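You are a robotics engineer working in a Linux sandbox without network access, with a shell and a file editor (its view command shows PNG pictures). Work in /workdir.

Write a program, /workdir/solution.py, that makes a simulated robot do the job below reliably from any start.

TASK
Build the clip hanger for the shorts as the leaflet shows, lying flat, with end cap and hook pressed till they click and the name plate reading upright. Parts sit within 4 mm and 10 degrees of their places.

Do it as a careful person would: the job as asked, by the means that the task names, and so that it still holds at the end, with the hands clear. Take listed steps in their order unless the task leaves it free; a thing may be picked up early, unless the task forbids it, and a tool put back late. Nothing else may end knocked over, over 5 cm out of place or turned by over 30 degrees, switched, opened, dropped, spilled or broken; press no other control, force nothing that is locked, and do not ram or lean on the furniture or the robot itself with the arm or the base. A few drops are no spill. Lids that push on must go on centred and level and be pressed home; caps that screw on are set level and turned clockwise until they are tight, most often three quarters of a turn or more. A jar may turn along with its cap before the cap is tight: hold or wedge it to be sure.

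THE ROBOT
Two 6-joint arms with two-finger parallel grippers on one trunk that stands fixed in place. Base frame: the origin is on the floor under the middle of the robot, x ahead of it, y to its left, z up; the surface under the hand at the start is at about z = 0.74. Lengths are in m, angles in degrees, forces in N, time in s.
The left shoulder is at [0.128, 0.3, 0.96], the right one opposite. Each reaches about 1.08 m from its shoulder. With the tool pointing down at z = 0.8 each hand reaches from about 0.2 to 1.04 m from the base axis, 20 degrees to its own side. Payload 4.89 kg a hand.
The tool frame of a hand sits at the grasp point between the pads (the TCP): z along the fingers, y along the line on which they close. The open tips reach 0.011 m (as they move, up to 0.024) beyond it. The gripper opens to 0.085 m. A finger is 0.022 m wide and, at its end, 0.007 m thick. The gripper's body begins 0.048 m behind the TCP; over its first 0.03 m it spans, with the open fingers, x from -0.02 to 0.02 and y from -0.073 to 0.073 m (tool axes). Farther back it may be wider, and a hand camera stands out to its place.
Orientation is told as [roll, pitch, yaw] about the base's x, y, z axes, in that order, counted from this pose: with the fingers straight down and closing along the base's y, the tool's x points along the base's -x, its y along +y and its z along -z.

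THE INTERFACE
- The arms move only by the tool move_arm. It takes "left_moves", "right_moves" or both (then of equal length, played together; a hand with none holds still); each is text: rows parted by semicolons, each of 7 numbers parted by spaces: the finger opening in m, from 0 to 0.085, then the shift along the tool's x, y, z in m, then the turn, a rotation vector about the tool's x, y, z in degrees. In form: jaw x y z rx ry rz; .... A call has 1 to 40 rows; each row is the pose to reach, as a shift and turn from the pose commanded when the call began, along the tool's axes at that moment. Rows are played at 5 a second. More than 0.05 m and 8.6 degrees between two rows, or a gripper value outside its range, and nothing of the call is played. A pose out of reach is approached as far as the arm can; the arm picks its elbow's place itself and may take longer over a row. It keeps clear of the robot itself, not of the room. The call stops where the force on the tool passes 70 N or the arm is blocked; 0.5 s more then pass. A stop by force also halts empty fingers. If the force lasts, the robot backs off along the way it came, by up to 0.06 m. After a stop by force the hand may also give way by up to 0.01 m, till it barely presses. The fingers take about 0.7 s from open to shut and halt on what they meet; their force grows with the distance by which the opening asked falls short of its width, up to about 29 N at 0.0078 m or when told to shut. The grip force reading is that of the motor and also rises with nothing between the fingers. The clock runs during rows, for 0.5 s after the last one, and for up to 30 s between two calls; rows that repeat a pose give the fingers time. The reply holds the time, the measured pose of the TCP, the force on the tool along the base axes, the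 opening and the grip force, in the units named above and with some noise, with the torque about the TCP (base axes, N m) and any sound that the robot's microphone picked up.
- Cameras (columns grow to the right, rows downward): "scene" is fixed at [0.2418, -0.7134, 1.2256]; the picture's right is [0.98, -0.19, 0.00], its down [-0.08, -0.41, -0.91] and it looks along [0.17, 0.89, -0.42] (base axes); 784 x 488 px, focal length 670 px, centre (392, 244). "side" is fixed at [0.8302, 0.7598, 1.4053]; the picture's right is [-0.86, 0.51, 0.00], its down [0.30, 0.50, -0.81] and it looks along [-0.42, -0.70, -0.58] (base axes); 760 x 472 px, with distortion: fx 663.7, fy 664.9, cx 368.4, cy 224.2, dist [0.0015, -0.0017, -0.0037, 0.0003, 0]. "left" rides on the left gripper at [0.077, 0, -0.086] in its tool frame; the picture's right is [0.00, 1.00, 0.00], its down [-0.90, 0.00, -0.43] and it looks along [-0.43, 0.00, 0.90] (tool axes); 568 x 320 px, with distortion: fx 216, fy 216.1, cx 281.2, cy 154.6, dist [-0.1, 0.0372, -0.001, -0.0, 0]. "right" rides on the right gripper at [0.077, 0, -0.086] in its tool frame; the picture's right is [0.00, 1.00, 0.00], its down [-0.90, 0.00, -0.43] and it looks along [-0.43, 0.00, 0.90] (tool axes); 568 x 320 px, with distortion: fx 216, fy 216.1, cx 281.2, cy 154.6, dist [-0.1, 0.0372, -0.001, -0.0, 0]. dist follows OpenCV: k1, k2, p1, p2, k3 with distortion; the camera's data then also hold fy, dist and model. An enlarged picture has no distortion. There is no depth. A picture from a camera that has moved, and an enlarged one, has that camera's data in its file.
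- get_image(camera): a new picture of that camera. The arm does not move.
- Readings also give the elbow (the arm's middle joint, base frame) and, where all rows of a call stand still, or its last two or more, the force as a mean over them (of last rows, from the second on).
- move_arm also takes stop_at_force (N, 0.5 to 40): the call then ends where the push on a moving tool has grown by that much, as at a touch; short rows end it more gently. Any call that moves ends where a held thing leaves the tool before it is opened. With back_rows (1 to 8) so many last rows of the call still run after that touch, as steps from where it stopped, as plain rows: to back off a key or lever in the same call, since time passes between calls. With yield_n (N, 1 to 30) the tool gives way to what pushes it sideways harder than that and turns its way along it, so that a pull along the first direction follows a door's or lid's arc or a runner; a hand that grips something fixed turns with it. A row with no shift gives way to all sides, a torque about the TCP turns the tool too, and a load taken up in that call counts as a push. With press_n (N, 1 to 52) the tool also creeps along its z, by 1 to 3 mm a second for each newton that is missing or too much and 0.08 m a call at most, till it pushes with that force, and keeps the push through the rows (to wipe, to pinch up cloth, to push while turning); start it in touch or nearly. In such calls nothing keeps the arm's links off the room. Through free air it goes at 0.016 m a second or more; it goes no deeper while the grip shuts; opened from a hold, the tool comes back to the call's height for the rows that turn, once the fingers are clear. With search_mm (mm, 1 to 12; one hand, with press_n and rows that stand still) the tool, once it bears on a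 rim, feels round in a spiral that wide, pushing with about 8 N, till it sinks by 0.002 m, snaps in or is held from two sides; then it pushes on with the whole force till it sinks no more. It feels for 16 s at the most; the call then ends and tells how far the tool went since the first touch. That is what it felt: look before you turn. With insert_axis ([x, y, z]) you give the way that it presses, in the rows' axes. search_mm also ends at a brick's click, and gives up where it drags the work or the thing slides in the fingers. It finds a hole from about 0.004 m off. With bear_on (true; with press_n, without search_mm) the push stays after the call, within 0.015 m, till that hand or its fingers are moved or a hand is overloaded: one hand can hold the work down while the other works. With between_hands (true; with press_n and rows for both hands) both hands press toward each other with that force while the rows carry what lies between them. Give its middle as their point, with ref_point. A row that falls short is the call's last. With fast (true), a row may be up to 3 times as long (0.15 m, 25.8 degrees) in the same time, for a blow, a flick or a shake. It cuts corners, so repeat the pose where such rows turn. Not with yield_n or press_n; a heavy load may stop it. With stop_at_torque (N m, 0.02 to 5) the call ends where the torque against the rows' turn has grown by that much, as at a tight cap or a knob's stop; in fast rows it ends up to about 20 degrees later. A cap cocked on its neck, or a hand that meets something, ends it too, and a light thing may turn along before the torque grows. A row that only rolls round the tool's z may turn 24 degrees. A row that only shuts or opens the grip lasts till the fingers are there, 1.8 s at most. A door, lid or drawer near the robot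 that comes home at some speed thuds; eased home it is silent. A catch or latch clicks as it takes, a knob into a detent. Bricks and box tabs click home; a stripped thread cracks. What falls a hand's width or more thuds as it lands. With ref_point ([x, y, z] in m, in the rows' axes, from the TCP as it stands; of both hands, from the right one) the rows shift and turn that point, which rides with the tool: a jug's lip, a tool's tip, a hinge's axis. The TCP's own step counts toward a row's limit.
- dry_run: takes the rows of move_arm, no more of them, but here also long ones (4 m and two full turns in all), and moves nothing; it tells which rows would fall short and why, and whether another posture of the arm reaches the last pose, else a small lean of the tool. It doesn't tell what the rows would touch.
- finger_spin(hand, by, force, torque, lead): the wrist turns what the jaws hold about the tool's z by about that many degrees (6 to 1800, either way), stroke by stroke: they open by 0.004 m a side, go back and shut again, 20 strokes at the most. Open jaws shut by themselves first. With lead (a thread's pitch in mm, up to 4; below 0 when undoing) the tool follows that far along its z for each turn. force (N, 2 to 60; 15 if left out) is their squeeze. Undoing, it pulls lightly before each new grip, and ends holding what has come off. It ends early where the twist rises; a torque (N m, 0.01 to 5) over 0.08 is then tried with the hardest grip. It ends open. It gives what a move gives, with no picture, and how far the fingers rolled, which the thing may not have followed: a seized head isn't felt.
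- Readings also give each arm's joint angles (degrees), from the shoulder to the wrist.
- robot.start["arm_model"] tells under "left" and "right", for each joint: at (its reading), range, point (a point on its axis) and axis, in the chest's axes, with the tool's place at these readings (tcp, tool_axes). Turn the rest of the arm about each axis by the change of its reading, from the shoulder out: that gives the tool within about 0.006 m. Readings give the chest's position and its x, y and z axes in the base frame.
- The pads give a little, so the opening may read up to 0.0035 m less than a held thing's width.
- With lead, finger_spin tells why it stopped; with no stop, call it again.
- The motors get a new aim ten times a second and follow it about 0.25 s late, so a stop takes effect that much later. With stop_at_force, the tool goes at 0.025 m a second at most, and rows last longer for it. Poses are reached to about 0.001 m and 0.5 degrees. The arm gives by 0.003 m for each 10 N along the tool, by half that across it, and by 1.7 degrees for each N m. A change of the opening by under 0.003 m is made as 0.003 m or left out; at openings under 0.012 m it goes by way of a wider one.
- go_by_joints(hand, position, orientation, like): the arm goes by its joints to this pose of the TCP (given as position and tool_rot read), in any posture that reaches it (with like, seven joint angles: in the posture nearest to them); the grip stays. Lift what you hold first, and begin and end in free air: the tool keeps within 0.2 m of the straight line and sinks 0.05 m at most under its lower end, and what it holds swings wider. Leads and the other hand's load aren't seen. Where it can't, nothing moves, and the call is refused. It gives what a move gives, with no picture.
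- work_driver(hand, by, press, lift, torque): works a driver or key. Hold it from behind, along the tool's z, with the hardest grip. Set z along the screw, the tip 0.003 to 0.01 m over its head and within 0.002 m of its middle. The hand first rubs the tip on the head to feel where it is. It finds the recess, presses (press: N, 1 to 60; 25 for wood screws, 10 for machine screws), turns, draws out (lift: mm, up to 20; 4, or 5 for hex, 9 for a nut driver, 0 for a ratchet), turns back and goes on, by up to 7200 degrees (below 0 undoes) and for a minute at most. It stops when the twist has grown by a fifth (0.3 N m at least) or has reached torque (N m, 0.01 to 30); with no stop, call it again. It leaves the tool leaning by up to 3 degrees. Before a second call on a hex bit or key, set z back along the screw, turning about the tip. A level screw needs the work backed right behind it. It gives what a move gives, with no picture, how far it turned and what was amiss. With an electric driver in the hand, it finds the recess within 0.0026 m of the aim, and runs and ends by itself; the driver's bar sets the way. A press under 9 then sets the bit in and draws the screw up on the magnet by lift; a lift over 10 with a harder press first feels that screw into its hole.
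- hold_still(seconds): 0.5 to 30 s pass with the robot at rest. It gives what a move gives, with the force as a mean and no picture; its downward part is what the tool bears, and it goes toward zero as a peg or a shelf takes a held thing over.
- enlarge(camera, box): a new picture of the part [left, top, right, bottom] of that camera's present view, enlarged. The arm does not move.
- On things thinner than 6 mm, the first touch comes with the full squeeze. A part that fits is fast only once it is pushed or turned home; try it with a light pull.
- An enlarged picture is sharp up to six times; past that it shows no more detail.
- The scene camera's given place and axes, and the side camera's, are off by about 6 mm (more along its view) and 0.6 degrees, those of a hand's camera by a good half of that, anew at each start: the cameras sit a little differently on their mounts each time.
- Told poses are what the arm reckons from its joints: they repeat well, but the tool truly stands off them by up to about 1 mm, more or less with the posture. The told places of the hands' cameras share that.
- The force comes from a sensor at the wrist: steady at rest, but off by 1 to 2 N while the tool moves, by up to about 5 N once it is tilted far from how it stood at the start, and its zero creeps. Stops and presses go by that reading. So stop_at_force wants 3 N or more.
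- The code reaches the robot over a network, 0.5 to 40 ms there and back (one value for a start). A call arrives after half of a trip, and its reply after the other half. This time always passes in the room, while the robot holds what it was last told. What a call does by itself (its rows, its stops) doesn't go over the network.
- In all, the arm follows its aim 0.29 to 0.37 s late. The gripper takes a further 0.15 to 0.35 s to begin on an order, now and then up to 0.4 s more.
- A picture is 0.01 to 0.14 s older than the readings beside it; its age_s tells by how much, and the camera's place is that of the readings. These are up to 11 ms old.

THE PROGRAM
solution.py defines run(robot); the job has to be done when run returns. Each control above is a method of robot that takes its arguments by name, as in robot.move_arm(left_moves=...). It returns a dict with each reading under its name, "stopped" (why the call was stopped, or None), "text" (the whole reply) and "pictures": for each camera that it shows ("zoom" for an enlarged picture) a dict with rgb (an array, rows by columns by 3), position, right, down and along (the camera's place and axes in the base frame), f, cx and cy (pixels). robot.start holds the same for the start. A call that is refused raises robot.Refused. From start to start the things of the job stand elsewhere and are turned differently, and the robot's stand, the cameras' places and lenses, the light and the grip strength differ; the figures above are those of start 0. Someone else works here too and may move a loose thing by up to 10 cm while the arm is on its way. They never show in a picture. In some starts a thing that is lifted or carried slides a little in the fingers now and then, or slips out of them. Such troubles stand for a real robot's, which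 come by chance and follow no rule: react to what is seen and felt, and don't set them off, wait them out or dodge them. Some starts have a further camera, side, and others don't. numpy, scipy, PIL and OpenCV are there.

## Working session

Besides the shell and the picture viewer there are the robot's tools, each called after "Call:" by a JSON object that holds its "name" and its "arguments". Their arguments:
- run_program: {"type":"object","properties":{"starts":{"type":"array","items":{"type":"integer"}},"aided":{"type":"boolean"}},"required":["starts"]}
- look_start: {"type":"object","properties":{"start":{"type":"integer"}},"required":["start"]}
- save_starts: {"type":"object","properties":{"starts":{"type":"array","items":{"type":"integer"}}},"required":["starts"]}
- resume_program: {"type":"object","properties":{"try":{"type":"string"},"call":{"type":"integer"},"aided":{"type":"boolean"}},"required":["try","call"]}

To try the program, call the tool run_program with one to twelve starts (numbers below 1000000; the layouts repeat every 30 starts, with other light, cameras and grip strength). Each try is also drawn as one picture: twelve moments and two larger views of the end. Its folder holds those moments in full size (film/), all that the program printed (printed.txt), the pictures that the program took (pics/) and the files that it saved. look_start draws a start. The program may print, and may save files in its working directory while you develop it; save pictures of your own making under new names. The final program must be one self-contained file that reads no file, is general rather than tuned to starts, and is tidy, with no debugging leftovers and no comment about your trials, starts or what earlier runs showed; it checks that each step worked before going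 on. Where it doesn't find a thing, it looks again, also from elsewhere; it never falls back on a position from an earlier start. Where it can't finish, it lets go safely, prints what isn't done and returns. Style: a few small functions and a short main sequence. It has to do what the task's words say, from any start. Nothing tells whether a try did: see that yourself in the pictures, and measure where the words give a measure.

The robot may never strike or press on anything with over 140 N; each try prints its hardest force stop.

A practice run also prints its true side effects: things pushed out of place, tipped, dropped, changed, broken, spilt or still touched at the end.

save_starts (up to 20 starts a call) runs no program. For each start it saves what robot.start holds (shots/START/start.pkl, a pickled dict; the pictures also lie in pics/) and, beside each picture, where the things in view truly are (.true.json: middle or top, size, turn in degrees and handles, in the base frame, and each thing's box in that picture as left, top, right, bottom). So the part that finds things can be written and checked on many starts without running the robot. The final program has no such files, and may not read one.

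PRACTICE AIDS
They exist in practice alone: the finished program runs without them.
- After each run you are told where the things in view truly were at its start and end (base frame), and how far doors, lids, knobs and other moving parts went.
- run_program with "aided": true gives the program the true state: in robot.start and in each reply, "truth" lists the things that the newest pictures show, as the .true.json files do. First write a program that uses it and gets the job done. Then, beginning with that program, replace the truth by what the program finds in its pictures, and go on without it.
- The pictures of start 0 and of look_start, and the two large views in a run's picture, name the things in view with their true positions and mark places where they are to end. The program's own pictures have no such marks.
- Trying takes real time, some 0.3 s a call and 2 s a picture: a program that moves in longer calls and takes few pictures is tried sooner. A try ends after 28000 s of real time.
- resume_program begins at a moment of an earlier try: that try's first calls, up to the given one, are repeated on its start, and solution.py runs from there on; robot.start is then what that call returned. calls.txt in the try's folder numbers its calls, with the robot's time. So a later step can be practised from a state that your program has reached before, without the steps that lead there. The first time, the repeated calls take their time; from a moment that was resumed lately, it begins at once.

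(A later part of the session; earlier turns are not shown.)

```bash
cd /workdir; cat src/d_arm.py; cat src/t_place.py; cat /tmp/off.py
```

```text
# ---------------------------------------------------------------- arms

class Arm:
    """One arm. Its pose is that of the fingertips' middle; unturned, it closes along y, camera toward the robot."""

    def __init__(self, robot, name):
        self.robot, self.name, self.side = robot, name, 1 if name == "left" else -1
        self.reply, self.jaw = robot.start, OPEN
        self.held, self.origin = 0, None        # the width of its load, and the pose at which it took it
        self.missed = []                        # the poses at which a grip has failed
        self.pose = self.measured()
        self.lens = robot.start["pictures"][name]
        self.camera = inverse(self.pose) @ View(self.lens).told
        self.shoulder = 1000 * np.add(robot.start["arm_model"][name]["point"][0], robot.start["chest position"])
        self.mount, self.mat = np.eye(4), pose(550, 0, TABLE + MAT[2])

    def read(self, what):
        return np.array(self.reply[f"{self.name}_{what}"], float)

    def measured(self):
        return pose(*1000 * self.read("position"), *self.read("tool_rot")[::-1]) @ pose(z=-TIP)

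    def opening(self):
        return 1000 * float(self.read("width"))

    def wrist(self, place):
        """How far the last joint stands from the middle of its range at this pose."""
        x, y, _ = place[:3, 3] - self.shoulder
        heading = np.arctan2(y, x) + self.side * np.arcsin(min(1, WRIST_OFFSET / np.hypot(x, y)))
        return wrap(numbers(place)[3] - np.degrees(heading))

    def path(self, goal, step):
        """Poses along the straight way to a pose, turning the way round that the wrist can."""
        start, way = numbers(self.pose), numbers(goal) - numbers(self.pose)
        turn = self.wrist(goal) - self.wrist(self.pose)
        way[3] = turn + wrap(way[3] - turn)
        count = int(np.ceil(max(np.linalg.norm(way[:3]) / step, np.linalg.norm(way[3:]) / 7, 1)))
        return [pose(*start + way * k / count) for k in range(1, count + 1)]

    def rows(self, path):
        tool, rows = pose(z=TIP, pitch=180), []
        for place in path:
            change = inverse(self.pose @ tool) @ place @ tool
            turn = Rotation.from_matrix(change[:3, :3]).as_rotvec(degrees=True)
            rows.append(" ".join(f"{value:.5f}" for value in (self.jaw / 1000, *change[:3, 3] / 1000, *turn)))
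        return {f"{self.name}_moves": ";".join(rows)}

    def can(self, goal):
        """Whether the hand gets to a pose from above."""
        route = self.path(self.above(goal), 40)[::-4][::-1] + [goal]
        return "fall short" not in self.robot.dry_run(**self.rows(route))["text"]

    def move(self, goal, jaw=None, step=40, rest=1, loaded=False, **options):
        """Goes straight to a pose. Tells why the call was stopped, if it was."""
        self.jaw = self.jaw if jaw is None else jaw
        path = self.path(goal, min(step, 20) if self.held else step) + [goal] * rest
        while path:
            now, path = path[:40], path[40:]
            self.reply = self.robot.move_arm(**self.rows(now), **options)
            self.follow(now[-1], loaded or path)
            if self.opening() < self.held - 2.5:
                self.held = 0
                raise Trouble(f"the {self.name} hand lost its load")
            if self.reply["stopped"]:
                return self.reply["stopped"]
        return None

    def follow(self, commanded, strained):
        """Keeps track of the commanded pose, from which the next rows count, by blending the readings in."""
        error = numbers(inverse(commanded) @ self.measured())
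        trust = 1 if self.reply["stopped"] else 0 if strained else 1 if np.linalg.norm(error) > 2 else 0.3
        self.pose = commanded @ pose(*trust * error)

    def reach(self, goal, slack=8, **options):
        """A move through free air, which has to arrive."""
        stopped = self.move(goal, **options)
        if np.linalg.norm((self.pose - goal)[:3, 3]) > (1 if stopped else slack):
            raise Trouble(f"the {self.name} hand did not get where it should: {stopped or 'out of reach'}")

    def above(self, place):
        """A pose, raised where it is too low to carry a load over the mat."""
        return pose(z=max(0, self.mat[2, 3] + CARRY - place[2, 3])) @ place

    def rise(self):
        """Lifts the hand clear of all on the mat; where the robot's body is in the way, outward as well."""
        goal = self.above(self.pose)
        if self.pose[2, 3] < goal[2, 3] - 2:
            self.reach(goal, slack=np.inf, step=15, rest=0)
        if self.pose[2, 3] < goal[2, 3] - 8:
            self.reach(pose(40) @ goal, step=15)

    def travel(self, goal, **options):
        """Rises clear of all on the mat, and goes to a pose or as near over it as stays clear."""
        self.rise()
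        self.reach(self.above(goal), **options)

    def lower(self, goal, **options):
        """Goes to a pose on the mat from above, feeling for anything in the way."""
        self.travel(goal, **options)
        self.reach(goal, slack=3, step=5, stop_at_force=5)

    def grasp(self, hand, width):
        """Grips something of about this width at a pose, or as near over it as the fingertips get."""
        self.travel(hand, jaw=width + (10 if width > 10 else 16))
        touched = self.move(hand, step=5, stop_at_force=5)
        self.move(self.pose if touched else hand, jaw=0, rest=3)
        if not 0.55 * width < self.opening() < 1.2 * width + 2:
            self.missed.append(hand)
            self.release()
            raise Trouble(f"the {self.name} hand missed its grip")
        self.held = self.opening()

    def release(self):
        self.held = 0
        self.move(self.pose, jaw=min(OPEN, self.opening() + 10), rest=2)
        self.rise()

    def put_down(self, hand):
        """Lowers the load to about this pose of the hand, till it bears on something, and lets go."""
        self.move(pose(z=-0.5) @ hand, step=3, stop_at_force=4)
        self.release()

    def withdraw(self):
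        """Puts any load back where it came from, and takes the hand off the work."""
        if self.held:
            with suppress(Trouble):
                self.lower(pose(z=8) @ self.origin)
                self.put_down(self.origin)
        if self.jaw == 0 and self.opening() > 2:
            self.release()
        self.stand_by()

    def stand_by(self):
        home = pose(420, self.side * 500, 1000)
        if np.linalg.norm(self.pose - home) > 5:
            self.rise()
            if not self.can(home):              # too near the robot's body to go straight
                self.move(pose(max(0, 480 - self.pose[0, 3])) @ self.pose)
            self.reach(home, jaw=OPEN)

    def picture(self, points):
        """An enlarged picture of these points. The camera's place is reckoned from the hand's, so the two agree."""
        size = np.array(self.lens["rgb"].shape[1::-1])
        lens = np.array([[self.lens["f"], 0, self.lens["cx"]], [0, self.lens["f"], self.lens["cy"]], [0, 0, 1]])
        rays = at(inverse(self.pose @ self.camera @ self.mount), points)
        distortion = np.array(self.lens.get("dist", np.zeros(5)))
        pixels = cv2.projectPoints(rays, np.zeros(3), np.zeros(3), lens, distortion)[0][:, 0]
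        corners = [*np.clip(pixels.min(axis=0), 0, size - 40), *np.clip(pixels.max(axis=0), 40, size)]
        zoom = self.robot.enlarge(camera=self.name, box=[int(c) for c in corners])["pictures"]["zoom"]
        return View({**zoom, "position": (self.measured() @ self.camera)[:3, 3] / 1000}, self.mount)

    def look(self, spot, half, eye):
        """A picture of a field round a pose, from a point in that pose's axes, or higher where the leaflet is near."""
        near_leaflet = max(0, at(inverse(self.mat) @ spot, eye)[0] - 0.7 * MAT[0])
        eye = np.add(eye, [0, 0, max(0, 1.5 * near_leaflet + 150 - eye[2])])
        hand = spot @ pose(pitch=11 + np.degrees(np.arctan2(eye[0], eye[2])))
        hand[:3, 3] += at(spot, eye) - (hand @ self.camera)[:3, 3]
        self.rise()
        if self.move(self.above(hand), jaw=OPEN, rest=2):
            raise Trouble(f"the {self.name} hand was stopped on its way to look")
        return self.picture(at(spot, lifted(box(-half[0], half[0], -half[1], half[1]))))

    def find_mat(self):
        """Finds the mat roughly, from high above."""
        points = raster(self.mat, 400, 600, 4)
        for x in (420, 500, 340):
            self.reach(pose(x, 0, 1080), rest=2)
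            green = likeness(self.picture(points[::100, ::150].reshape(-1, 3)).sample(points), "mat") > 0.5
            x, y, z = points[cv2.morphologyEx(np.uint8(green), cv2.MORPH_OPEN, np.ones((3, 3))) > 0].T
            if len(x) > MAT[0] * MAT[1] / 10:
                return pose(x.max() - MAT[0], (y.min() + y.max()) / 2, z[0])
        raise Trouble("the mat is not in sight")

    def calibrate(self, mat):
        """Finds how the camera sits on the hand, and the mat's height, from views of the mat's grid."""
        self.mat = mat
        sights = [(0, 220, 0, -50, 260), (80, 200, 0, 20, 170), (90, -20, 0, -85, 160),
                  *[(70, 120, yaw, -30, 160) for yaw in (30, -50, -120)]]
        for shift in (0, -40, 40):
            views = [self.look(mat @ pose(x + shift, self.side * y, yaw=self.side * yaw),
                               (0.38 * height, 0.8 * height), (ahead, 0, height))
                     for x, y, yaw, ahead, height in sights]
            mount, plane, error = fit_mount(views, mat)
            if error < 0.4:
                self.mount, self.mat = mount, plane
                return
        raise Trouble(f"the {self.name} camera could not be set by the mat's grid")


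# ---- practice harness: first puts loose parts beside a shoulder or off the mat
_build=build
def build(bench):
    rng=np.random.default_rng(int(bench.left.robot.start['pictures']['scene']['rgb'].sum()))
    survey(bench,0)
    mat=bench.right.mat
    slots={-1:['near','off'],1:['near','off']}
    for k in slots: rng.shuffle(slots[k])
    for name,side in (('name plate',-1),('right clip',-1),('left clip',1),('end cap',1)):
        part=bench.named(name); arm=bench.right if side<0 else bench.left
        kind=slots[side].pop()
        if kind=='near' and mat[0,3]>490: kind='off'
        if name=='end cap' and kind=='off' and rng.random()<0.6: continue
        try:
            find(bench,arm,part)
            for _ in range(60):
                if kind=='near':
                    spot=pose(rng.uniform(max(240,mat[0,3]-190),310),side*rng.uniform(280,440),arm.mat[2,3]+part.rise,rng.uniform(0,360))
                    if abs(spot[1,3]-mat[1,3])>330: spot[2,3]-=6*(abs(spot[1,3]-mat[1,3])>340)
                    grips=[pose(z=8-part.rise,yaw=a,pitch=p) for a in (0,90) for p in (35,-35)]
                else:
                    spot=pose(max(400,mat[0,3]-150)+rng.uniform(0,150),mat[1,3]+side*rng.uniform(345,400),arm.mat[2,3]+part.rise-6,rng.uniform(0,360))
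                    grips=[pose(z=3-part.rise)]
                if room(bench.obstacles(part),spot[:3,3])<55: continue
                grips=[g@pose(yaw=f) for g in grips for f in (0,180)]
                grips=[g for g in grips if max(abs(arm.wrist(spot@g)),abs(arm.wrist(part.place@g)))<165 and room(bench.obstacles(part),finger_points(part,g)).min()>2 and arm.can(spot@g) and arm.can(part.place@g)]
                if grips:
                    hand=spot@take(arm,part,grips[0]); arm.travel(pose(z=CARRY)@hand); arm.put_down(hand); bench.settle(part,spot)
                    builtins.print('placed',name,kind,np.round(numbers(spot)[:4])); print('PLACED',name,kind,numbers(spot))
                    break
        except bench.troubles as e:
            builtins.print('harness',name,e); bench.clear()
    bench.clear()
    for part in bench.loose(): part.place=None
    _build(bench)
import sys,glob,json,cv2,numpy as np,pickle
sys.path.insert(0,'/workdir')
from clean import *
np.set_printoptions(suppress=True,precision=2,linewidth=200)
fs=sorted(glob.glob('runs/056_start1040/pics/*zoom*.png'))
def load(i):
    d=json.load(open(fs[i][:-4]+'.json')); d['rgb']=cv2.imread(fs[i])[...,::-1].copy(); return d
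plate=make_parts()[-1]
p=load(40); v=View(p); gain=v.rgb.reshape(-1,3).mean(0)/p['rgb'].reshape(-1,3).mean(0); print('gain',gain)
for g in (1,gain):
    v=View(load(41)); v.rgb=(v.rgb*g).astype(np.float32)
    print('table',np.median(v.rgb.reshape(-1,3),0),'grey',np.median(likeness(v.rgb,'grey')))
    s,pl=match([v],plate,pose(553,-496,746),(45,45),0.5,plate.turns(1.5),[]); print(s,numbers(pl),refine([v],plate,pl)[1])
# table colour over starts, in outer survey views
for r in sorted(glob.glob('runs/05[35]_start*')):
    L=pickle.load(open(r+'/log.pkl','rb')); mat=L['finds'][0][6]; out=[]
    for i,side in ((15,1),(18,-1)):
        v=View(*L['pics'][i]); c=v.sample(raster(mat@pose(0,side*440,-6),150,70,4)).reshape(-1,3); c=c[~np.isnan(c[:,0])]
        m=np.median(c,0); l=np.log(m+8); out.append(f"{m.round()} r-b {l[0]-l[2]:.2f} grey {likeness(c,'grey').mean():.2f} wood {likeness(c,'wood').mean():.2f}")
    print(r[5:],*out)
```

```bash
cd /workdir; cat src/e_job.py
```

```text
# ---------------------------------------------------------------- the work place

class Bench:
    """The two arms, and what they know of the parts."""

    def __init__(self, robot):
        self.arms = self.left, self.right = Arm(robot, "left"), Arm(robot, "right")
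        self.troubles = Trouble, robot.Refused, ValueError      # the last comes of a fit that has nothing to go by
        self.parts = make_parts()
        self.frame = self.parts[0]
        self.frame.seated = True
        self.first = None       # pose at which the frame was first seen
        self.rests = []         # outlines of the blocks under the rod and the hook
        self.threaded = False   # whether the rod was let go of in the frame

    def named(self, name):
        return next(part for part in self.parts if part.name == name)

    def loose(self):
        return [part for part in self.parts if not part.seated]

    def others(self, part):
        return [other for other in self.parts if other is not part and other.place is not None]

    def obstacles(self, part):
        return [other.footprint() for other in self.others(part)] + self.rests * (part.colour != "metal")

    def off_mat(self, part):
        """How far a part's middle lies beyond the mat's edge; on the mat, that is below 0."""
        return (abs(at(inverse(self.right.mat), part.place[:3, 3])) - MAT)[:2].max()

    def rise(self, part):
        """How high over the mat a part lies: in its seat, on top of something, on the mat or beside it."""
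        if part.seated:
            return part.seat[2, 3] + self.frame.rise
        on_top = room(self.obstacles(part), part.place[:3, 3]) < 0
        return part.rise + 2 * self.frame.rise * on_top - MAT[2] * (self.off_mat(part) > 0)

    def seat(self, part):
        return self.frame.place @ part.seat

    def zone(self, part):
        return at(self.frame.place, lifted(part.zone))

    def settle(self, part, place):
        """Notes where a part is; what is built in goes with the frame."""
        part.place = place
        for other in self.parts[1:] if part is self.frame else ():
            if other.seated:
                other.place = self.seat(other)

    def start_over(self):
        """Counts what only lies in the frame as loose again."""
        for part in self.parts[1:]:
            part.seated = False

    def alone(self, arm):
        """Gives an arm the whole mat to itself."""
        (self.left if arm is self.right else self.right).stand_by()
        return arm

    def nearest(self, part):
        """Both arms, that on the part's side first."""
        return self.arms if part.place[1, 3] > self.right.mat[1, 3] + 80 else self.arms[::-1]

    def clear(self):
        """Takes both hands off the work, an empty one first."""
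        for arm in sorted(self.arms, key=lambda arm: arm.held):
            with suppress(*self.troubles):
                arm.withdraw()


def survey(bench, shift):
    """Looks over the mat and the table on both sides of it for the frame and all that is not built in."""
    views = [bench.alone(arm).look(arm.mat @ pose(x + shift, arm.side * y - shift, yaw=arm.side * yaw),
                                   (135, 280), (-60, 0, 330))
             for arm in bench.arms for x, y, yaw in ((-115, 190, 0), (115, 190, 0), (0, 430, 90))]
    last = {part: part.place for part in bench.loose() if part.place is not None}
    for part in last:
        part.place = None
    for part in [bench.frame, *sorted(bench.loose(), key=lambda part: -np.ptp(part.outline))]:
        field = bench.right.mat @ pose(6, 0, part.rise)
        score, place = match(views, part, field, (254, 530), 2, part.turns(4), bench.others(part))
        if part in last and np.linalg.norm((place - last[part])[:2, 3]) > np.ptp(part.outline):
            # either it was moved, or something else looks like it
            there = match(views, part, last[part], abs(part.outline).max(axis=0) + 12, 2, [0], bench.others(part))
            place = there[1] if there[0] > max(score - 0.2, 0.5) else place
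        bench.settle(part, place)
    right, left = bench.named("right clip"), bench.named("left clip")
    if not right.seated and not left.seated and right.place[1, 3] > left.place[1, 3]:
        right.place, left.place = left.place, right.place
    if bench.first is None:
        bench.first = bench.frame.place
        bench.rests = [at(bench.named(name).place, lifted(box(x - 8, x + 8, -half, half)))
                       for name, x, half in (("rod", 90, 14), ("rod", -100, 14), ("hook", -45, 13), ("hook", 31, 33))]


def find(bench, arm, part):
    """Measures a part from close by. Wire, which may lie on its rests or off them, is seen from two sides."""
    spot = pose(*part.place[:2, 3], arm.mat[2, 3] + bench.rise(part))
    half = abs(part.footprint() - spot[:3, 3]).max(axis=0)[:2] + 22
    height = max(150, half[0] / 0.38, half[1] / 1.05)
    sides = (0.3, -0.3) if part.colour == "metal" else (0,)
    views = [bench.alone(arm).look(spot, half, height * (part.place[:3, 1] * side + [0, 0, 1])) for side in sides]
    large = np.ptp(part.outline) > 100
    turns = numbers(part.place)[3] + np.arange(-10, 10.1, 1) if large else part.turns(1.5)
    score, place = match(views, part, spot, half, 1 if large else 0.5, turns, bench.others(part))
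    place, share = refine(views, part, place)
    if part.colour == "metal":
        leaning, better = refine(views, part, place, level=False)
        if abs(at(leaning, lifted(part.outline))[:, 2] - spot[2, 3]).max() > 2.5:
            place, share = leaning, better
    place, agreement = right_way(views, part, place, bench.others(part))
    other_shape = part.name.endswith(("clip", "cap")) and max(score, share) < 0.75
    part.tipped = other_shape or part.name == "name plate" and agreement < 0.35
    plain = score > 0.25 and share > 0.5 and not part.tipped
    askew = score > 0.35 and not part.seated and np.linalg.norm((place - spot)[:3, 3]) < 15
    if not plain and not askew:
        raise Trouble(f"the {part.name} is not where it was")
    bench.settle(part, place)
    if part.name == "cube":
        find_hole(bench, arm, part, spot, half)


def find_hole(bench, arm, cube, spot, half):
    """Looks at the cube across its freest corner and lays its x along its hole. With the hole upright it has tipped."""
    place = max((cube.place @ pose(yaw=yaw) for yaw in (0, 90, 180, 270)),
                key=lambda turned: room(bench.obstacles(cube), at(turned, [(20, 8, 0), (8, 20, 0)])).min())
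    sideways = spot @ pose(yaw=90 * arm.side)
    axis = hole_axis(arm.look(sideways, half, at(inverse(sideways) @ place, [70, 70, 150])), place)
    cube.place = min((place @ pose(yaw=90 * axis + flip) for flip in (0, 180)),
                     key=lambda turned: distance(turned, bench.seat(cube)))
    cube.tipped = axis == 2


def check(bench, arm, part, slack):
    """Makes sure by a picture that a part lies in its seat, above all in line with the rod; else it counts as loose."""
    part.place, part.seated = bench.seat(part), True
    try:
        find(bench, arm, part)
        x, y, _, yaw = (numbers(inverse(bench.frame.place) @ part.place) - numbers(part.seat))[:4]
        swing = abs(np.radians(wrap(yaw, part.period))) * abs(part.outline).max()
        if np.hypot(x, y / 2) + swing > slack or part.tipped:
            raise Trouble(f"the {part.name} is off its place")
    except bench.troubles:
        part.seated = False
        raise


def shortfall(bench):
    """How far the rod is short of home, by how far it sticks out of the frame's hole; OUTSIDE if it isn't in it."""
    view = bench.right.look(bench.frame.place @ pose(-40, -250), (25, 250), (0, 0, 230))
    metal = likeness(view.sample(raster(bench.frame.place @ pose(-40, -328, yaw=-90), 175, 12, 1)), "metal")
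    reach = np.argmax(np.cumsum(metal[:, 10:15].max(axis=1) - metal[:, [0, -1]].min(axis=1) - 0.5))
    return reach - 16 if 8 < reach < OUTSIDE + 5 else OUTSIDE


# ---------------------------------------------------------------- handling

def finger_points(part, grip):
    """Points that the fingers sweep as they shut on a grip."""
    return at(part.place @ grip, [(x, side * (part.span(grip) / 2 + y), 0)
                                  for x in range(-PAD, PAD + 1, 2) for y in (0, 4, 9, 14) for side in (-1, 1)])


def best_grip(bench, arm, part, grips, goal):
    """Of these grips and their reverses, the one in reach that leaves fingers and wrist most room, and how much."""
    grips = [grip @ pose(yaw=flip) for grip in grips for flip in (0, 180)]
    gaps = room(bench.obstacles(part), np.array([finger_points(part, grip) for grip in grips]))
    spare = np.array([170 - max(abs(arm.wrist(place @ grip)) for place in (part.place, goal)) for grip in grips])
    misses = np.array([sum(distance(hand, part.place @ grip) < 6 for hand in arm.missed) for grip in grips])
    merits = np.minimum(gaps.min(axis=1), spare / 10).clip(max=3) - 1.5 * misses
    for n in np.argsort(-merits, kind="stable"):
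        if spare[n] > 0 and arm.can(part.place @ grips[n]):
            return grips[n], merits[n]
    return None, 0


def take(arm, part, grip):
    """Grips a part where it was last seen. Gives the hand's pose in the part's axes."""
    arm.grasp(part.place @ grip, part.span(grip))
    arm.origin = arm.pose
    x, _, z = at(inverse(part.place @ grip), arm.measured()[:3, 3])
    return grip @ pose(x, 0, z)


def fetch(bench, arm, part):
    """Takes a part as it has to be held for its seat; where that can't be done, or it may lean, moves it first."""
    for _ in range(5):
        find(bench, arm, part)
        grip, merit = best_grip(bench, arm, part, [part.grip], bench.seat(part))
        level = part.overlap(bench.obstacles(part)) <= 3 and bench.off_mat(part) < -10
        if merit > 0 and not part.tipped and (level or part.colour == "metal"):
            return take(arm, part, grip)
        lay_aside(bench, part)
    raise Trouble(f"the {part.name} does not lie as it has to be taken")


def free_spot(bench, part, leaning=False):
    """The nearest spot on the mat where a part is in nothing's way, and in reach of an upright or a leaning hand."""
    spots = raster(bench.right.mat, MAT[0] - 50, MAT[1] - 40, 10).reshape(-1, 3)
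    half = np.maximum(abs(part.outline).max(axis=0) + [5, 20], 25)
    shoulders = [box(0, 270, -190, 300) * [1, arm.side] + arm.shoulder[:2] for arm in bench.arms]
    out_of_reach = [box(0, 460 * leaning, -900, 900), box(710, 1300, -900, 900), *shoulders]
    taken = bench.obstacles(part) + [bench.zone(other) for other in bench.loose()] + out_of_reach
    gaps = room(taken, spots[:, None] + raster(pose(yaw=90), *half, 5).reshape(-1, 3)).min(axis=1)
    return spots[np.argmax(50 * np.minimum(gaps, 15) - np.linalg.norm(spots - part.place[:3, 3], axis=1))][:2]


def any_grips(part):
    """Upright grips all along a part, the usual one first, and end to end if it is short."""
    size = abs(part.outline).max()
    along = sorted(np.linspace(-1, 1, 15) * min(size, 105), key=lambda x: abs(x - part.grip[0, 3]))
    across = [pose(x, y, 3 - part.rise) for x in along for y in (0, -3, 3)
              if cv2.pointPolygonTest(np.float32(part.outline), (x, 0), True) > -1]
    return across + [nudge @ pose(z=3 - part.rise, yaw=90) for nudge in pattern(y=5, yaw=12) if size < 30]


def lay_aside(bench, part):
    """Lays a part on a free spot, rolled over if it has tipped. Where no upright hand reaches it, a leaning one may."""
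    upright = any_grips(part)
    leaning = [pose(z=5) @ grip @ pose(pitch=pitch) for pitch in (35, -35)
               for grip in sorted(upright, key=lambda grip: np.linalg.norm(grip[:2, 3]))]
    for arm in bench.nearest(part):
        find(bench, arm, part)
        way = 1 if part.place[1, 0] > 0 else -1
        yaw = 90 * way if part.tipped or abs(part.outline).max() > 10 else 90 * round(numbers(part.place)[3] / 90)
        rolling = [pose(z=2, yaw=90, pitch=35 * way)] if part.tipped else []
        for grips, swing in ((rolling + upright, -2), (leaning, 0)):
            spot = pose(*free_spot(bench, part, part.tipped or grips is leaning), arm.mat[2, 3] + part.rise, yaw)
            grip, _ = best_grip(bench, arm, part, grips, spot)
            if grip is not None:
                hand = spot @ take(arm, part, grip) @ pose(pitch=swing * numbers(grip)[4])
                arm.travel(pose(z=CARRY) @ hand)
                arm.put_down(hand)
                return bench.settle(part, spot)
    raise Trouble(f"neither hand can take the {part.name}")


def make_room(bench, part):
    """Lays aside the loose parts that are in the way of fitting this one."""
    for other in bench.loose():
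        if other is not part and other.overlap([bench.zone(part)]) > 0:
            lay_aside(bench, other)


def straighten(bench):
    """Slides the frame back to where it first lay, if it was pushed so far that the rod's way into it is elsewhere."""
    arm, frame, grip = bench.right, bench.frame, pose(29, 0, -5, 90)
    find(bench, arm, frame)
    if not bench.threaded and np.linalg.norm((frame.place - bench.first) @ [-40, -375, 0, 1]) > 40:
        arm.grasp(frame.place @ grip, 42)
        arm.origin = bench.first @ grip
        bench.start_over()
        arm.reach(arm.origin, step=5)
        arm.release()
        raise Trouble("the frame had been pushed askew")


def pattern(**steps):
    """Nudges that try no change of pose, then steps either way in two of its numbers."""
    counts = sorted(((a, b) for a in range(-2, 3) for b in range(-2, 3) if a * a + b * b <= 5), key=np.linalg.norm)
    return [pose(**{name: step * n for (name, step), n in zip(steps.items(), count)}) for count in counts]


def feel_in(arm, start, goal, nudges):
    """Moves the load from one pose of the hand to another; where it meets an edge, backs off and tries beside it."""
    way = (goal - start)[:3, 3] / np.linalg.norm((goal - start)[:3, 3])
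    for nudge in nudges:
        short = max(0, (goal - arm.pose)[:3, 3] @ way)
        arm.reach(pose(*-short * way) @ goal @ nudge)
        if not arm.move(goal @ nudge, step=5, stop_at_force=5):
            return nudge
        arm.reach(pose(*-3 * way) @ arm.pose)
    arm.reach(start, step=10)
    raise Trouble("the part does not go in")


def press(arm, start, goal):
    """Feels the load onto its hole or pin, and presses it on till it clicks."""
    way = (goal - start)[:3, 3] / np.linalg.norm((goal - start)[:3, 3])
    goal = goal @ feel_in(arm, start, pose(*-2 * way) @ goal, pattern(y=1.5, z=1.5))
    for depth in range(0, 36, 2):
        stopped = arm.move(pose(*depth * way) @ goal, step=2, loaded=True)
        if "snap" in arm.reply.get("heard", ""):
            return arm.move(pose(*2 * way) @ goal, step=2, loaded=True)
        if stopped or abs(arm.read("force") @ way) > 32:
            break
    arm.move(start, step=2, loaded=True)
    raise Trouble("the part did not click")


# ---------------------------------------------------------------- the leaflet's steps

def set_in(bench, part):
    """Sets the sleeve, a clip, the cube or the name plate down in its seat; from right beside it, slides it there."""
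    arm = bench.nearest(part)[0]
    find(bench, arm, bench.frame)
    hand = bench.seat(part) @ fetch(bench, arm, part)
    if distance(arm.pose, hand) < 8:
        arm.move(pose(z=1) @ hand, step=2, stop_at_force=5)
    else:
        arm.travel(pose(z=15) @ hand, rest=2)
        early = 1.5 if part.seat[2, 3] else 7
        hand = hand @ feel_in(arm, arm.pose, pose(z=early) @ hand, pattern(x=0.8, y=0.8))
    arm.put_down(hand)
    check(bench, arm, part, 1.6)


def hold_down(bench):
    """The left fingers press the frame's left end to the mat."""
    bench.left.lower(bench.frame.place @ pose(-20, 144, 11), jaw=0, rest=3)
    bench.left.move(bench.left.pose, press_n=12, bear_on=True, rest=5)


def rod_at(bench, short):
    """The rod's pose this far short of home, a little high so that its head clears the mat."""
    return bench.seat(bench.named("rod")) @ pose(-short, z=1.2)


def start_rod(bench, rod):
    """Takes the rod by its middle, and feels it in halfway."""
    arm = bench.right
    for part in bench.parts[1:4]:
        check(bench, arm, part, 2.2)
    middle = fetch(bench, arm, rod)
    start = pose(z=-1.2) @ rod_at(bench, OUTSIDE) @ middle
    arm.travel(start)
    hold_down(bench)
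    arm.lower(start, rest=2)
    try:
        feel_in(arm, start, rod_at(bench, HALFWAY) @ middle, pattern(yaw=0.5, pitch=0.5))
        arm.release()
    finally:
        bench.threaded = not arm.held


def draw_out(bench, rod, short):
    """Draws the rod out of the frame by its middle, to be laid on a free spot and started anew."""
    arm = bench.right
    arm.grasp(pose(z=-3) @ rod_at(bench, short) @ rod.grip, rod.width)
    arm.reach(rod_at(bench, OUTSIDE) @ rod.grip, step=10)
    bench.threaded, rod.place = False, bench.seat(rod)
    rod.place = pose(*free_spot(bench, rod), arm.mat[2, 3] + rod.rise, 90)
    arm.origin = pose(z=-6) @ rod.place @ rod.grip
    raise Trouble("the rod does not go on from where it is")


def push_rod(bench, rod, short):
    """Pushes the rod home by its head, unless that hangs over the mat's edge or the rod sticks."""
    arm, head = bench.right, pose(-163.5, 0, -5.5)
    if short > MAT[1] - 180:
        draw_out(bench, rod, short)
    arm.grasp(pose(z=-1.2) @ rod_at(bench, short) @ head, 14)
    short = max(short, HALFWAY)
    try:
        nudge = feel_in(arm, rod_at(bench, short) @ head, rod_at(bench, 4) @ head, pattern(yaw=0.35, pitch=0.35))
    except Trouble:
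        if arm.held:
            arm.release()
            draw_out(bench, rod, short)
        raise
    arm.move(rod_at(bench, -2) @ head @ nudge, step=2, stop_at_force=4)
    arm.release()


def thread(bench, rod):
    """Slides the rod in from the right, or on from where it was left, while the left hand holds the frame down."""
    find(bench, bench.right, bench.frame)
    short = shortfall(bench) if bench.threaded else OUTSIDE
    bench.threaded = short < OUTSIDE
    if bench.threaded:
        hold_down(bench)
    else:
        start_rod(bench, rod)
    push_rod(bench, rod, HALFWAY if short == OUTSIDE else short)
    bench.left.rise()
    if shortfall(bench) > 7:
        raise Trouble("the rod is not home")
    rod.seated = True


def press_cap(bench, cap):
    """Presses the end cap on while the right fingers stand behind the rod's head."""
    arm, helper = bench.left, bench.right
    find(bench, arm, bench.frame)
    grip = fetch(bench, arm, cap)
    start = bench.seat(cap) @ pose(17) @ grip
    arm.travel(start)
    helper.lower(bench.frame.place @ pose(-40, -193, -5.5, 90), jaw=0, rest=3)
    helper.move(bench.frame.place @ pose(-40, -183, -5.5, 90), step=2, stop_at_force=5)
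    arm.lower(start, rest=2)
    press(arm, start, bench.seat(cap) @ grip)
    cap.seated = True
    arm.release()
    helper.reach(helper.pose @ pose(-3))
    helper.rise()


def press_hook(bench, hook):
    """Presses the hook in through the cube while the right fingers, leaning away, back the frame from inside."""
    arm, helper = bench.left, bench.right
    find(bench, arm, bench.frame)
    check(bench, arm, bench.named("cube"), 2.2)
    grip = fetch(bench, arm, hook)
    start = bench.seat(hook) @ pose(37) @ grip
    beside, against = (bench.frame.place @ pose(x, 0, -1.2, pitch=-35) for x in (-6, -1.5))
    arm.travel(start)
    helper.lower(beside, jaw=35)
    helper.move(against, step=2, stop_at_force=5)
    arm.lower(start, rest=2)
    press(arm, start, bench.seat(hook) @ grip)
    hook.seated = True
    arm.release()
    helper.reach(beside)
    helper.rise()


def build(bench):
    """Fits part after part. After trouble it puts back what it holds, looks again and goes on from what it sees."""
    steps = {"rod": thread, "end cap": press_cap, "hook": press_hook}
    failures = Counter()
    while bench.loose() and max(failures.values(), default=0) < 9:
        try:
            survey(bench, (0, 25, -25)[sum(failures.values()) % 3])
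            straighten(bench)
            for part in bench.loose():
                make_room(bench, part)
                steps.get(part.name, set_in)(bench, part)
        except bench.troubles as trouble:
            print(f"Looking again: {trouble}")
            bench.clear()
            due = bench.loose()[0]
            failures[due] += 1
            if failures[due] % 3 == 0 and not bench.threaded:
                bench.start_over()


def run(robot):
    bench = Bench(robot)
    try:
        mat = bench.alone(bench.right).find_mat()
        for arm in bench.arms:
            bench.alone(arm).calibrate(mat)
        build(bench)
    except bench.troubles as trouble:
        print(f"Stopped: {trouble}")
    bench.clear()
    missing = ", ".join(part.name for part in bench.loose())
    print(f"Not fitted: {missing}" if missing else "The hanger is built.")
```

```bash
cd /workdir; cat src/a_geom.py src/c_parts.py
```

```text
"""Builds the clip hanger of the leaflet, lying flat on the green mat.

Lengths are in mm and angles in degrees. A pose is a 4 x 4 matrix. The frame's own x points
to the hook and its y to the end cap; every other part is gripped across its own y.
"""
from collections import Counter
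from contextlib import suppress
from dataclasses import dataclass

import cv2
import numpy as np
from scipy.ndimage import gaussian_filter, gaussian_filter1d
from scipy.optimize import least_squares
from scipy.spatial.transform import Rotation

TABLE = 740                     # about where the work surface is
MAT = (210, 340, 6)             # half depth, half width and thickness of the mat
MAT_RGB = np.array([75.0, 115.0, 95.0])
GRID = 20                       # spacing of the lines on the mat
CONTRAST = np.array([[0.3, 1, 0], [0.4, -1, 1], [0.3, 0, -1]])   # brightness and two colour differences
TIP = 24                        # from the TCP to the tips of nearly shut fingers
PAD = 11                        # half the width of a finger
OPEN = 85                       # the fingers' widest opening
WRIST_OFFSET = 134              # how far the wrist stands beside the plane of the arm
CARRY = 40                      # height of the fingertips at which a load clears all on the mat, even if it slides
OUTSIDE, HALFWAY = 325, 121     # how far the rod is short of home before it goes in, and when the grip is changed


class Trouble(Exception):
    """A step did not go as planned."""


# ---------------------------------------------------------------- geometry

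def pose(x=0.0, y=0.0, z=0.0, yaw=0.0, pitch=0.0, roll=0.0):
    matrix = np.eye(4)
    matrix[:3, :3] = Rotation.from_euler("ZYX", [yaw, pitch, roll], degrees=True).as_matrix()
    matrix[:3, 3] = x, y, z
    return matrix


def numbers(matrix):
    """The x, y, z, yaw, pitch and roll of a pose."""
    return np.append(matrix[:3, 3], Rotation.from_matrix(matrix[:3, :3]).as_euler("ZYX", degrees=True))


def inverse(matrix):
    return np.linalg.inv(matrix)


def distance(one, other):
    """How far two poses are apart, a degree counting as a millimetre."""
    return np.linalg.norm(numbers(inverse(one) @ other))


def at(matrix, points):
    """Points given in a pose's own axes, in the outer ones."""
    return np.asarray(points, float) @ matrix[:3, :3].T + matrix[:3, 3]


def wrap(angle, period=360):
    return (angle + period / 2) % period - period / 2


def box(x0, x1, y0, y1):
    """Corners, counterclockwise as in all outlines."""
    return np.array([(x0, y0), (x1, y0), (x1, y1), (x0, y1)], float)


def mirrored(*corners):
    """The outline whose half on the -y side has these corners."""
    return np.array([*corners, *[(x, -y) for x, y in corners[::-1]]], float)


def wire(half, *path):
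    """The outline of a band of this half width along a path."""
    path = np.array(path, float)
    steps = np.diff(path, axis=0)
    sides = steps[:, ::-1] * [1, -1] / np.linalg.norm(steps, axis=1)[:, None]
    mitre = np.vstack([sides[:1], sides]) + np.vstack([sides, sides[-1:]])
    mitre *= 2 * half / (mitre ** 2).sum(axis=1)[:, None]
    return np.vstack([path + mitre, (path - mitre)[::-1]])


def lifted(points, z=0.0):
    return np.insert(np.asarray(points, float), 2, z, axis=-1)


def rim(outline, z=0.0):
    """Points along an outline, about 1 mm apart, and the outward normals there."""
    points, normals = [], []
    for start, end in zip(outline, np.roll(outline, -1, axis=0)):
        length = np.linalg.norm(end - start)
        for share in (np.arange(int(length)) + 0.5) / max(int(length), 1):
            points.append(start + share * (end - start))
            normals.append((end - start)[::-1] * [1, -1] / length)
    return lifted(points, z), lifted(normals)


def raster(middle, half_x, half_y, step):
    """A field of points round a pose: rows run along its x, columns along its y."""
    ticks = [np.arange(-round(half / step), round(half / step) + 1) * step for half in (half_x, half_y)]
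    x, y = np.meshgrid(*ticks, indexing="ij")
    return at(middle, np.dstack([x, y, 0 * x]))


def room(outlines, points):
    """How far each point lies outside all of the outlines, seen from above; within one, that is below 0."""
    corner = np.array([-200, -1000])
    free = np.ones((2000, 1600), np.uint8)
    for outline in outlines:
        cv2.fillPoly(free, [np.int32(np.round(outline[:, :2] - corner))], 0)
    x, y = np.moveaxis(np.int32(np.round(np.clip(points[..., :2] - corner, 0, [1599, 1999]))), -1, 0)
    return (cv2.distanceTransform(free, cv2.DIST_L2, 5) - cv2.distanceTransform(1 - free, cv2.DIST_L2, 5))[y, x]


# ---------------------------------------------------------------- parts

@dataclass(eq=False)
class Part:
    """A part of the hanger. Its origin lies at half its height, on the axis of its hole or pin."""
    name: str
    colour: str
    outline: np.ndarray
    top: float                  # height over the origin at which the outline is seen
    rise: float                 # height of the origin over the mat before it is built in
    seat: np.ndarray            # pose in the frame's axes when the hanger is built
    zone: np.ndarray = None     # what has to be free to fit it, in the frame's axes
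    grip: np.ndarray = None     # pose of the fingertips in the part's axes
    width: float = 16           # opening of the fingers then
    period: float = 360         # turn after which it is the same
    marks: tuple = ()           # what tells its ends apart: where it is light (#), or where it is at all (o)
    place: np.ndarray = None    # pose at which it was last seen
    tipped: bool = False        # whether it then lay on a wrong side
    seated: bool = False

    def footprint(self):
        return at(self.place, lifted(self.outline))

    def overlap(self, outlines):
        """How deep it reaches into any of these outlines, seen from above."""
        return -room(outlines, at(self.place, rim(self.outline)[0])).min()

    def span(self, grip):
        """The opening of the fingers that grip it at this pose in its axes: across it, or end to end."""
        return self.width if abs(grip[1, 1]) > 0.5 else np.ptp(self.outline[:, 0])

    def turns(self, step):
        """The turns to try when looking for it, so fine that its ends move by `step` each time."""
        period = 180 if self.marks else self.period
        count = 4 * int(np.radians(period) * abs(self.outline).max() / step / 4 + 1)
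        return np.linspace(0, period, count, endpoint=False)


def make_parts():
    """The parts in the leaflet's order."""
    frame = mirrored((8, -30), (-16.5, -135), (-50, -135), (-50, -153), (-10, -153), (-3, -151), (1, -146), (50, -30))
    hook = wire(1.9, (-55.3, 0), (5.5, 0), (16.6, -13.7), (27.7, -20.2), (40.6, -20.2), (50.1, -12.1),
                (53.3, 0), (50.1, 12.1), (40.6, 20.2), (27.3, 20.2))
    rod = mirrored((-170.3, -4), (-166.5, -5), (-152.5, -5), (-152.5, -2.1), (164.5, -2.1), (168, -1.3))
    cap = mirrored((-9.5, -7.8), (4.5, -7.8), (9.5, -3.8))
    text = ("      ###  #   #  ###  ####  ##### ###      ",
            "     ## ## #   # ## ## #  ##   #  ## ##     ",
            "     ##    #   # #   # #  ##   #  ##        ",
            "      #### ##### #   # ####    #   ####     ",
            "     #   # #   # ## ## #  #    #  #   #     ",
            "      ###  #   #  ###  #  ##   #   ###      ")
    label = (" " * 44,) * 4 + text + (" " * 44,) * 5
    return [Part("frame", "wood", frame, 7.7, 8, pose()),
            Part("sleeve", "black", box(-111, 111, -8, 8), 7.7, 8, pose(-40, yaw=90),
                 box(-70, -10, -135, 135), pose(z=-5), period=180),
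            *[Part(f"{side} clip", "grey", box(-29, 29, -10.8, 10.8), 8, 8, pose(-50, y),
                   box(-85, -20, y - 32, y + 32), pose(-17, 0, -5), 22, marks=(" ####",))
              for side, y in (("right", -123), ("left", 123))],
            Part("rod", "metal", rod, 1.1, 13, pose(-40, -3.5, yaw=90),
                 box(-68, -12, -520, 170), pose(-47, 0, -5.5), 6, marks=("o" + " " * 17, "o" * 18, "o" + " " * 17)),
            Part("end cap", "black", cap, 0, 6.8, pose(-40, 162.5, yaw=90),
                 box(-68, -12, -205, 205), pose(4, 0, -4.8), 15.5, marks=("ooooo ", *["oooooo"] * 3, "ooooo ")),
            Part("cube", "red", box(-8, 8, -8, 8), 7.7, 8, pose(59.5),
                 box(50, 80, -30, 30), pose(4.5, 0, -5), period=180),
            Part("hook", "metal", hook, 0.9, 10, pose(90),
                 box(-30, 190, -40, 40), pose(-7.8, 0, -4.5, pitch=4), 5),
            Part("name plate", "blue", box(-22, 22, -7.5, 7.5), 5.7, 6, pose(21, z=9, yaw=-90),
                 box(10, 32, -25, 25), pose(), 15, marks=label)]


def stencil(outline, yaw, step):
    """Weights that average over an outline, and weights that average over a border round it."""
    half = int((np.linalg.norm(outline, axis=1).max() + 8) / step)
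    corners = at(pose(yaw=yaw), lifted(outline))[:, 1::-1] / step + half
    fine = cv2.fillPoly(np.zeros((6 * half + 3,) * 2, np.uint8), [np.round(3 * corners + 1).astype(np.int32)], 255)
    inside = cv2.resize(fine, (2 * half + 1,) * 2, interpolation=cv2.INTER_AREA).astype(np.float32)
    gap = cv2.distanceTransform((inside < 64).astype(np.uint8), cv2.DIST_L2, 3) * step
    border = ((gap > 2.5) & (gap < 7)).astype(np.float32)
    return inside / inside.sum(), border / border.sum()


def apart(others, points, gap):
    """Which points lie clear of these parts, leaving aside the frame, since things lie on it."""
    return room([other.footprint() for other in others if other.colour != "wood"], points) > gap


def match(views, part, middle, half, step, turns, others):
    """Score and pose of a part's best match in a level field round a pose, leaving out the other parts."""
    field = raster(middle @ pose(z=part.top), *half, step)
    colours = mosaic(views, field)
    free = apart(others, field, step)
    fit = likeness(colours, part.colour) * free
    clean = 1 - np.maximum(fit, likeness(colours, "grey") * free) - np.isnan(colours[..., 0])
    found = []
    for yaw in turns:
        scores = sum(cv2.filter2D(image, -1, weights, borderType=cv2.BORDER_CONSTANT)
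                     for image, weights in zip((fit, 1.5 * clean), stencil(part.outline, yaw, step))) - 1.5
        found.append((scores.max(), yaw, np.unravel_index(scores.argmax(), scores.shape)))
    score, yaw, cell = max(found)
    return score, right_way(views, part, middle @ pose(*at(inverse(middle), field[cell])[:2], yaw=yaw), others)[0]


def right_way(views, part, place, others):
    """The pose or its reverse, whichever the part's marks agree with, and how well they do."""
    if not part.marks:
        return place, 1
    half = part.outline.max(axis=0)
    field = raster(place @ pose(z=part.top), *half + 1, 0.25)
    colours = mosaic(views, field)
    by_shape = "o" in part.marks[0]
    image = likeness(colours, part.colour) * apart(others, field, 2) if by_shape else np.nan_to_num(colours)[..., 1]
    marks = np.float32([[sign != " " for sign in row] for row in part.marks[::-1]]).T
    marks = cv2.GaussianBlur(cv2.resize(marks, np.int32(8 * half[::-1]), interpolation=cv2.INTER_NEAREST), (0, 0), 1.5)
    ahead, reverse = (cv2.matchTemplate(image, way, cv2.TM_CCOEFF_NORMED).max() for way in (marks, marks[::-1, ::-1]))
    return (place, ahead) if ahead > reverse else (place @ pose(yaw=180), reverse)


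def hole_axis(view, place):
    """Which axis of the cube its hole runs along: the face at that end is the most uneven."""
    faces = place @ pose(8, pitch=90), place @ pose(0, 8, yaw=90, pitch=90), place @ pose(z=8)
    light = [np.log(view.sample(raster(face, 3, 4.5, 0.25)).sum(axis=-1) + 1) for face in faces]
    return np.argmax([abs(np.diff(gaussian_filter(face, 3), 2)).mean() for face in light])


def edges(view, part, place, reach):
    """Points of a part's outline, where the picture shows its edge beside them, and which way is out."""
    points, normals = rim(part.outline, part.top)
    world, out = at(place, points), normals @ place[:3, :3].T
    sight = (view.eye - world) / (view.eye - world)[:, 2:]
    offsets = np.arange(-reach - 1.5, reach + 1.6, 0.1)
    colours = view.sample(world[:, None] + out[:, None] * offsets[:, None])
    seen = ~np.isnan(colours).any(axis=(1, 2)) & ((sight * out).sum(axis=1) * part.top < 0.5)
    colours = gaussian_filter1d(np.nan_to_num(colours), 1, axis=0)
    blur = max(2.5, 7 * (view.eye[2] - place[2, 3]) / view.focal)
    change = np.linalg.norm(gaussian_filter1d(colours, blur, axis=1, order=1) @ CONTRAST, axis=-1)
    inside = likeness(gaussian_filter1d(colours, blur, axis=1), part.colour)
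    score = change[:, 15:-15] * inside[:, 5:-25] * (1.3 - inside[:, 25:-5])
    found = offsets[15:-15][score.argmax(axis=1)]
    found[score.max(axis=1) < 0.2] = np.nan
    return points[seen], (world + out * found[:, None])[seen], out[seen]


def refine(views, part, place, level=True):
    """Fits a part's outline to the edges in the views. Gives the pose and the share of the outline that fits."""
    height, pitch, roll = (0.001,) * 3 if level else (10, 5, np.ptp(part.outline[:, 1]) / 15)
    spread = np.array([20, 20, height, 20, pitch, roll])        # how freely each number of the pose may change
    for reach in (3, 2, 1.5, 1):
        seen = [(view.eye, *edges(view, part, place, reach)) for view in views]

        def misfit(change, scale):
            offs = []
            for eye, points, found, out in seen:
                world = at(place @ pose(*change * spread), points)
                level_with = eye + (world - eye) * (found[:, 2:] - eye[2]) / (world[:, 2:] - eye[2])
                offs.append(np.nan_to_num(((found - level_with) * out).sum(axis=1), nan=reach))
            return np.append(scale * np.arctan(np.concatenate(offs) / scale), 3 * change)

        change = least_squares(misfit, np.zeros(6), args=(reach / 3,)).x
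        offs = misfit(change, 10)[:-6]
        place = place @ pose(*change * spread)
    return place, np.sum(abs(offs) < 0.6) / max(len(offs), 20)
```

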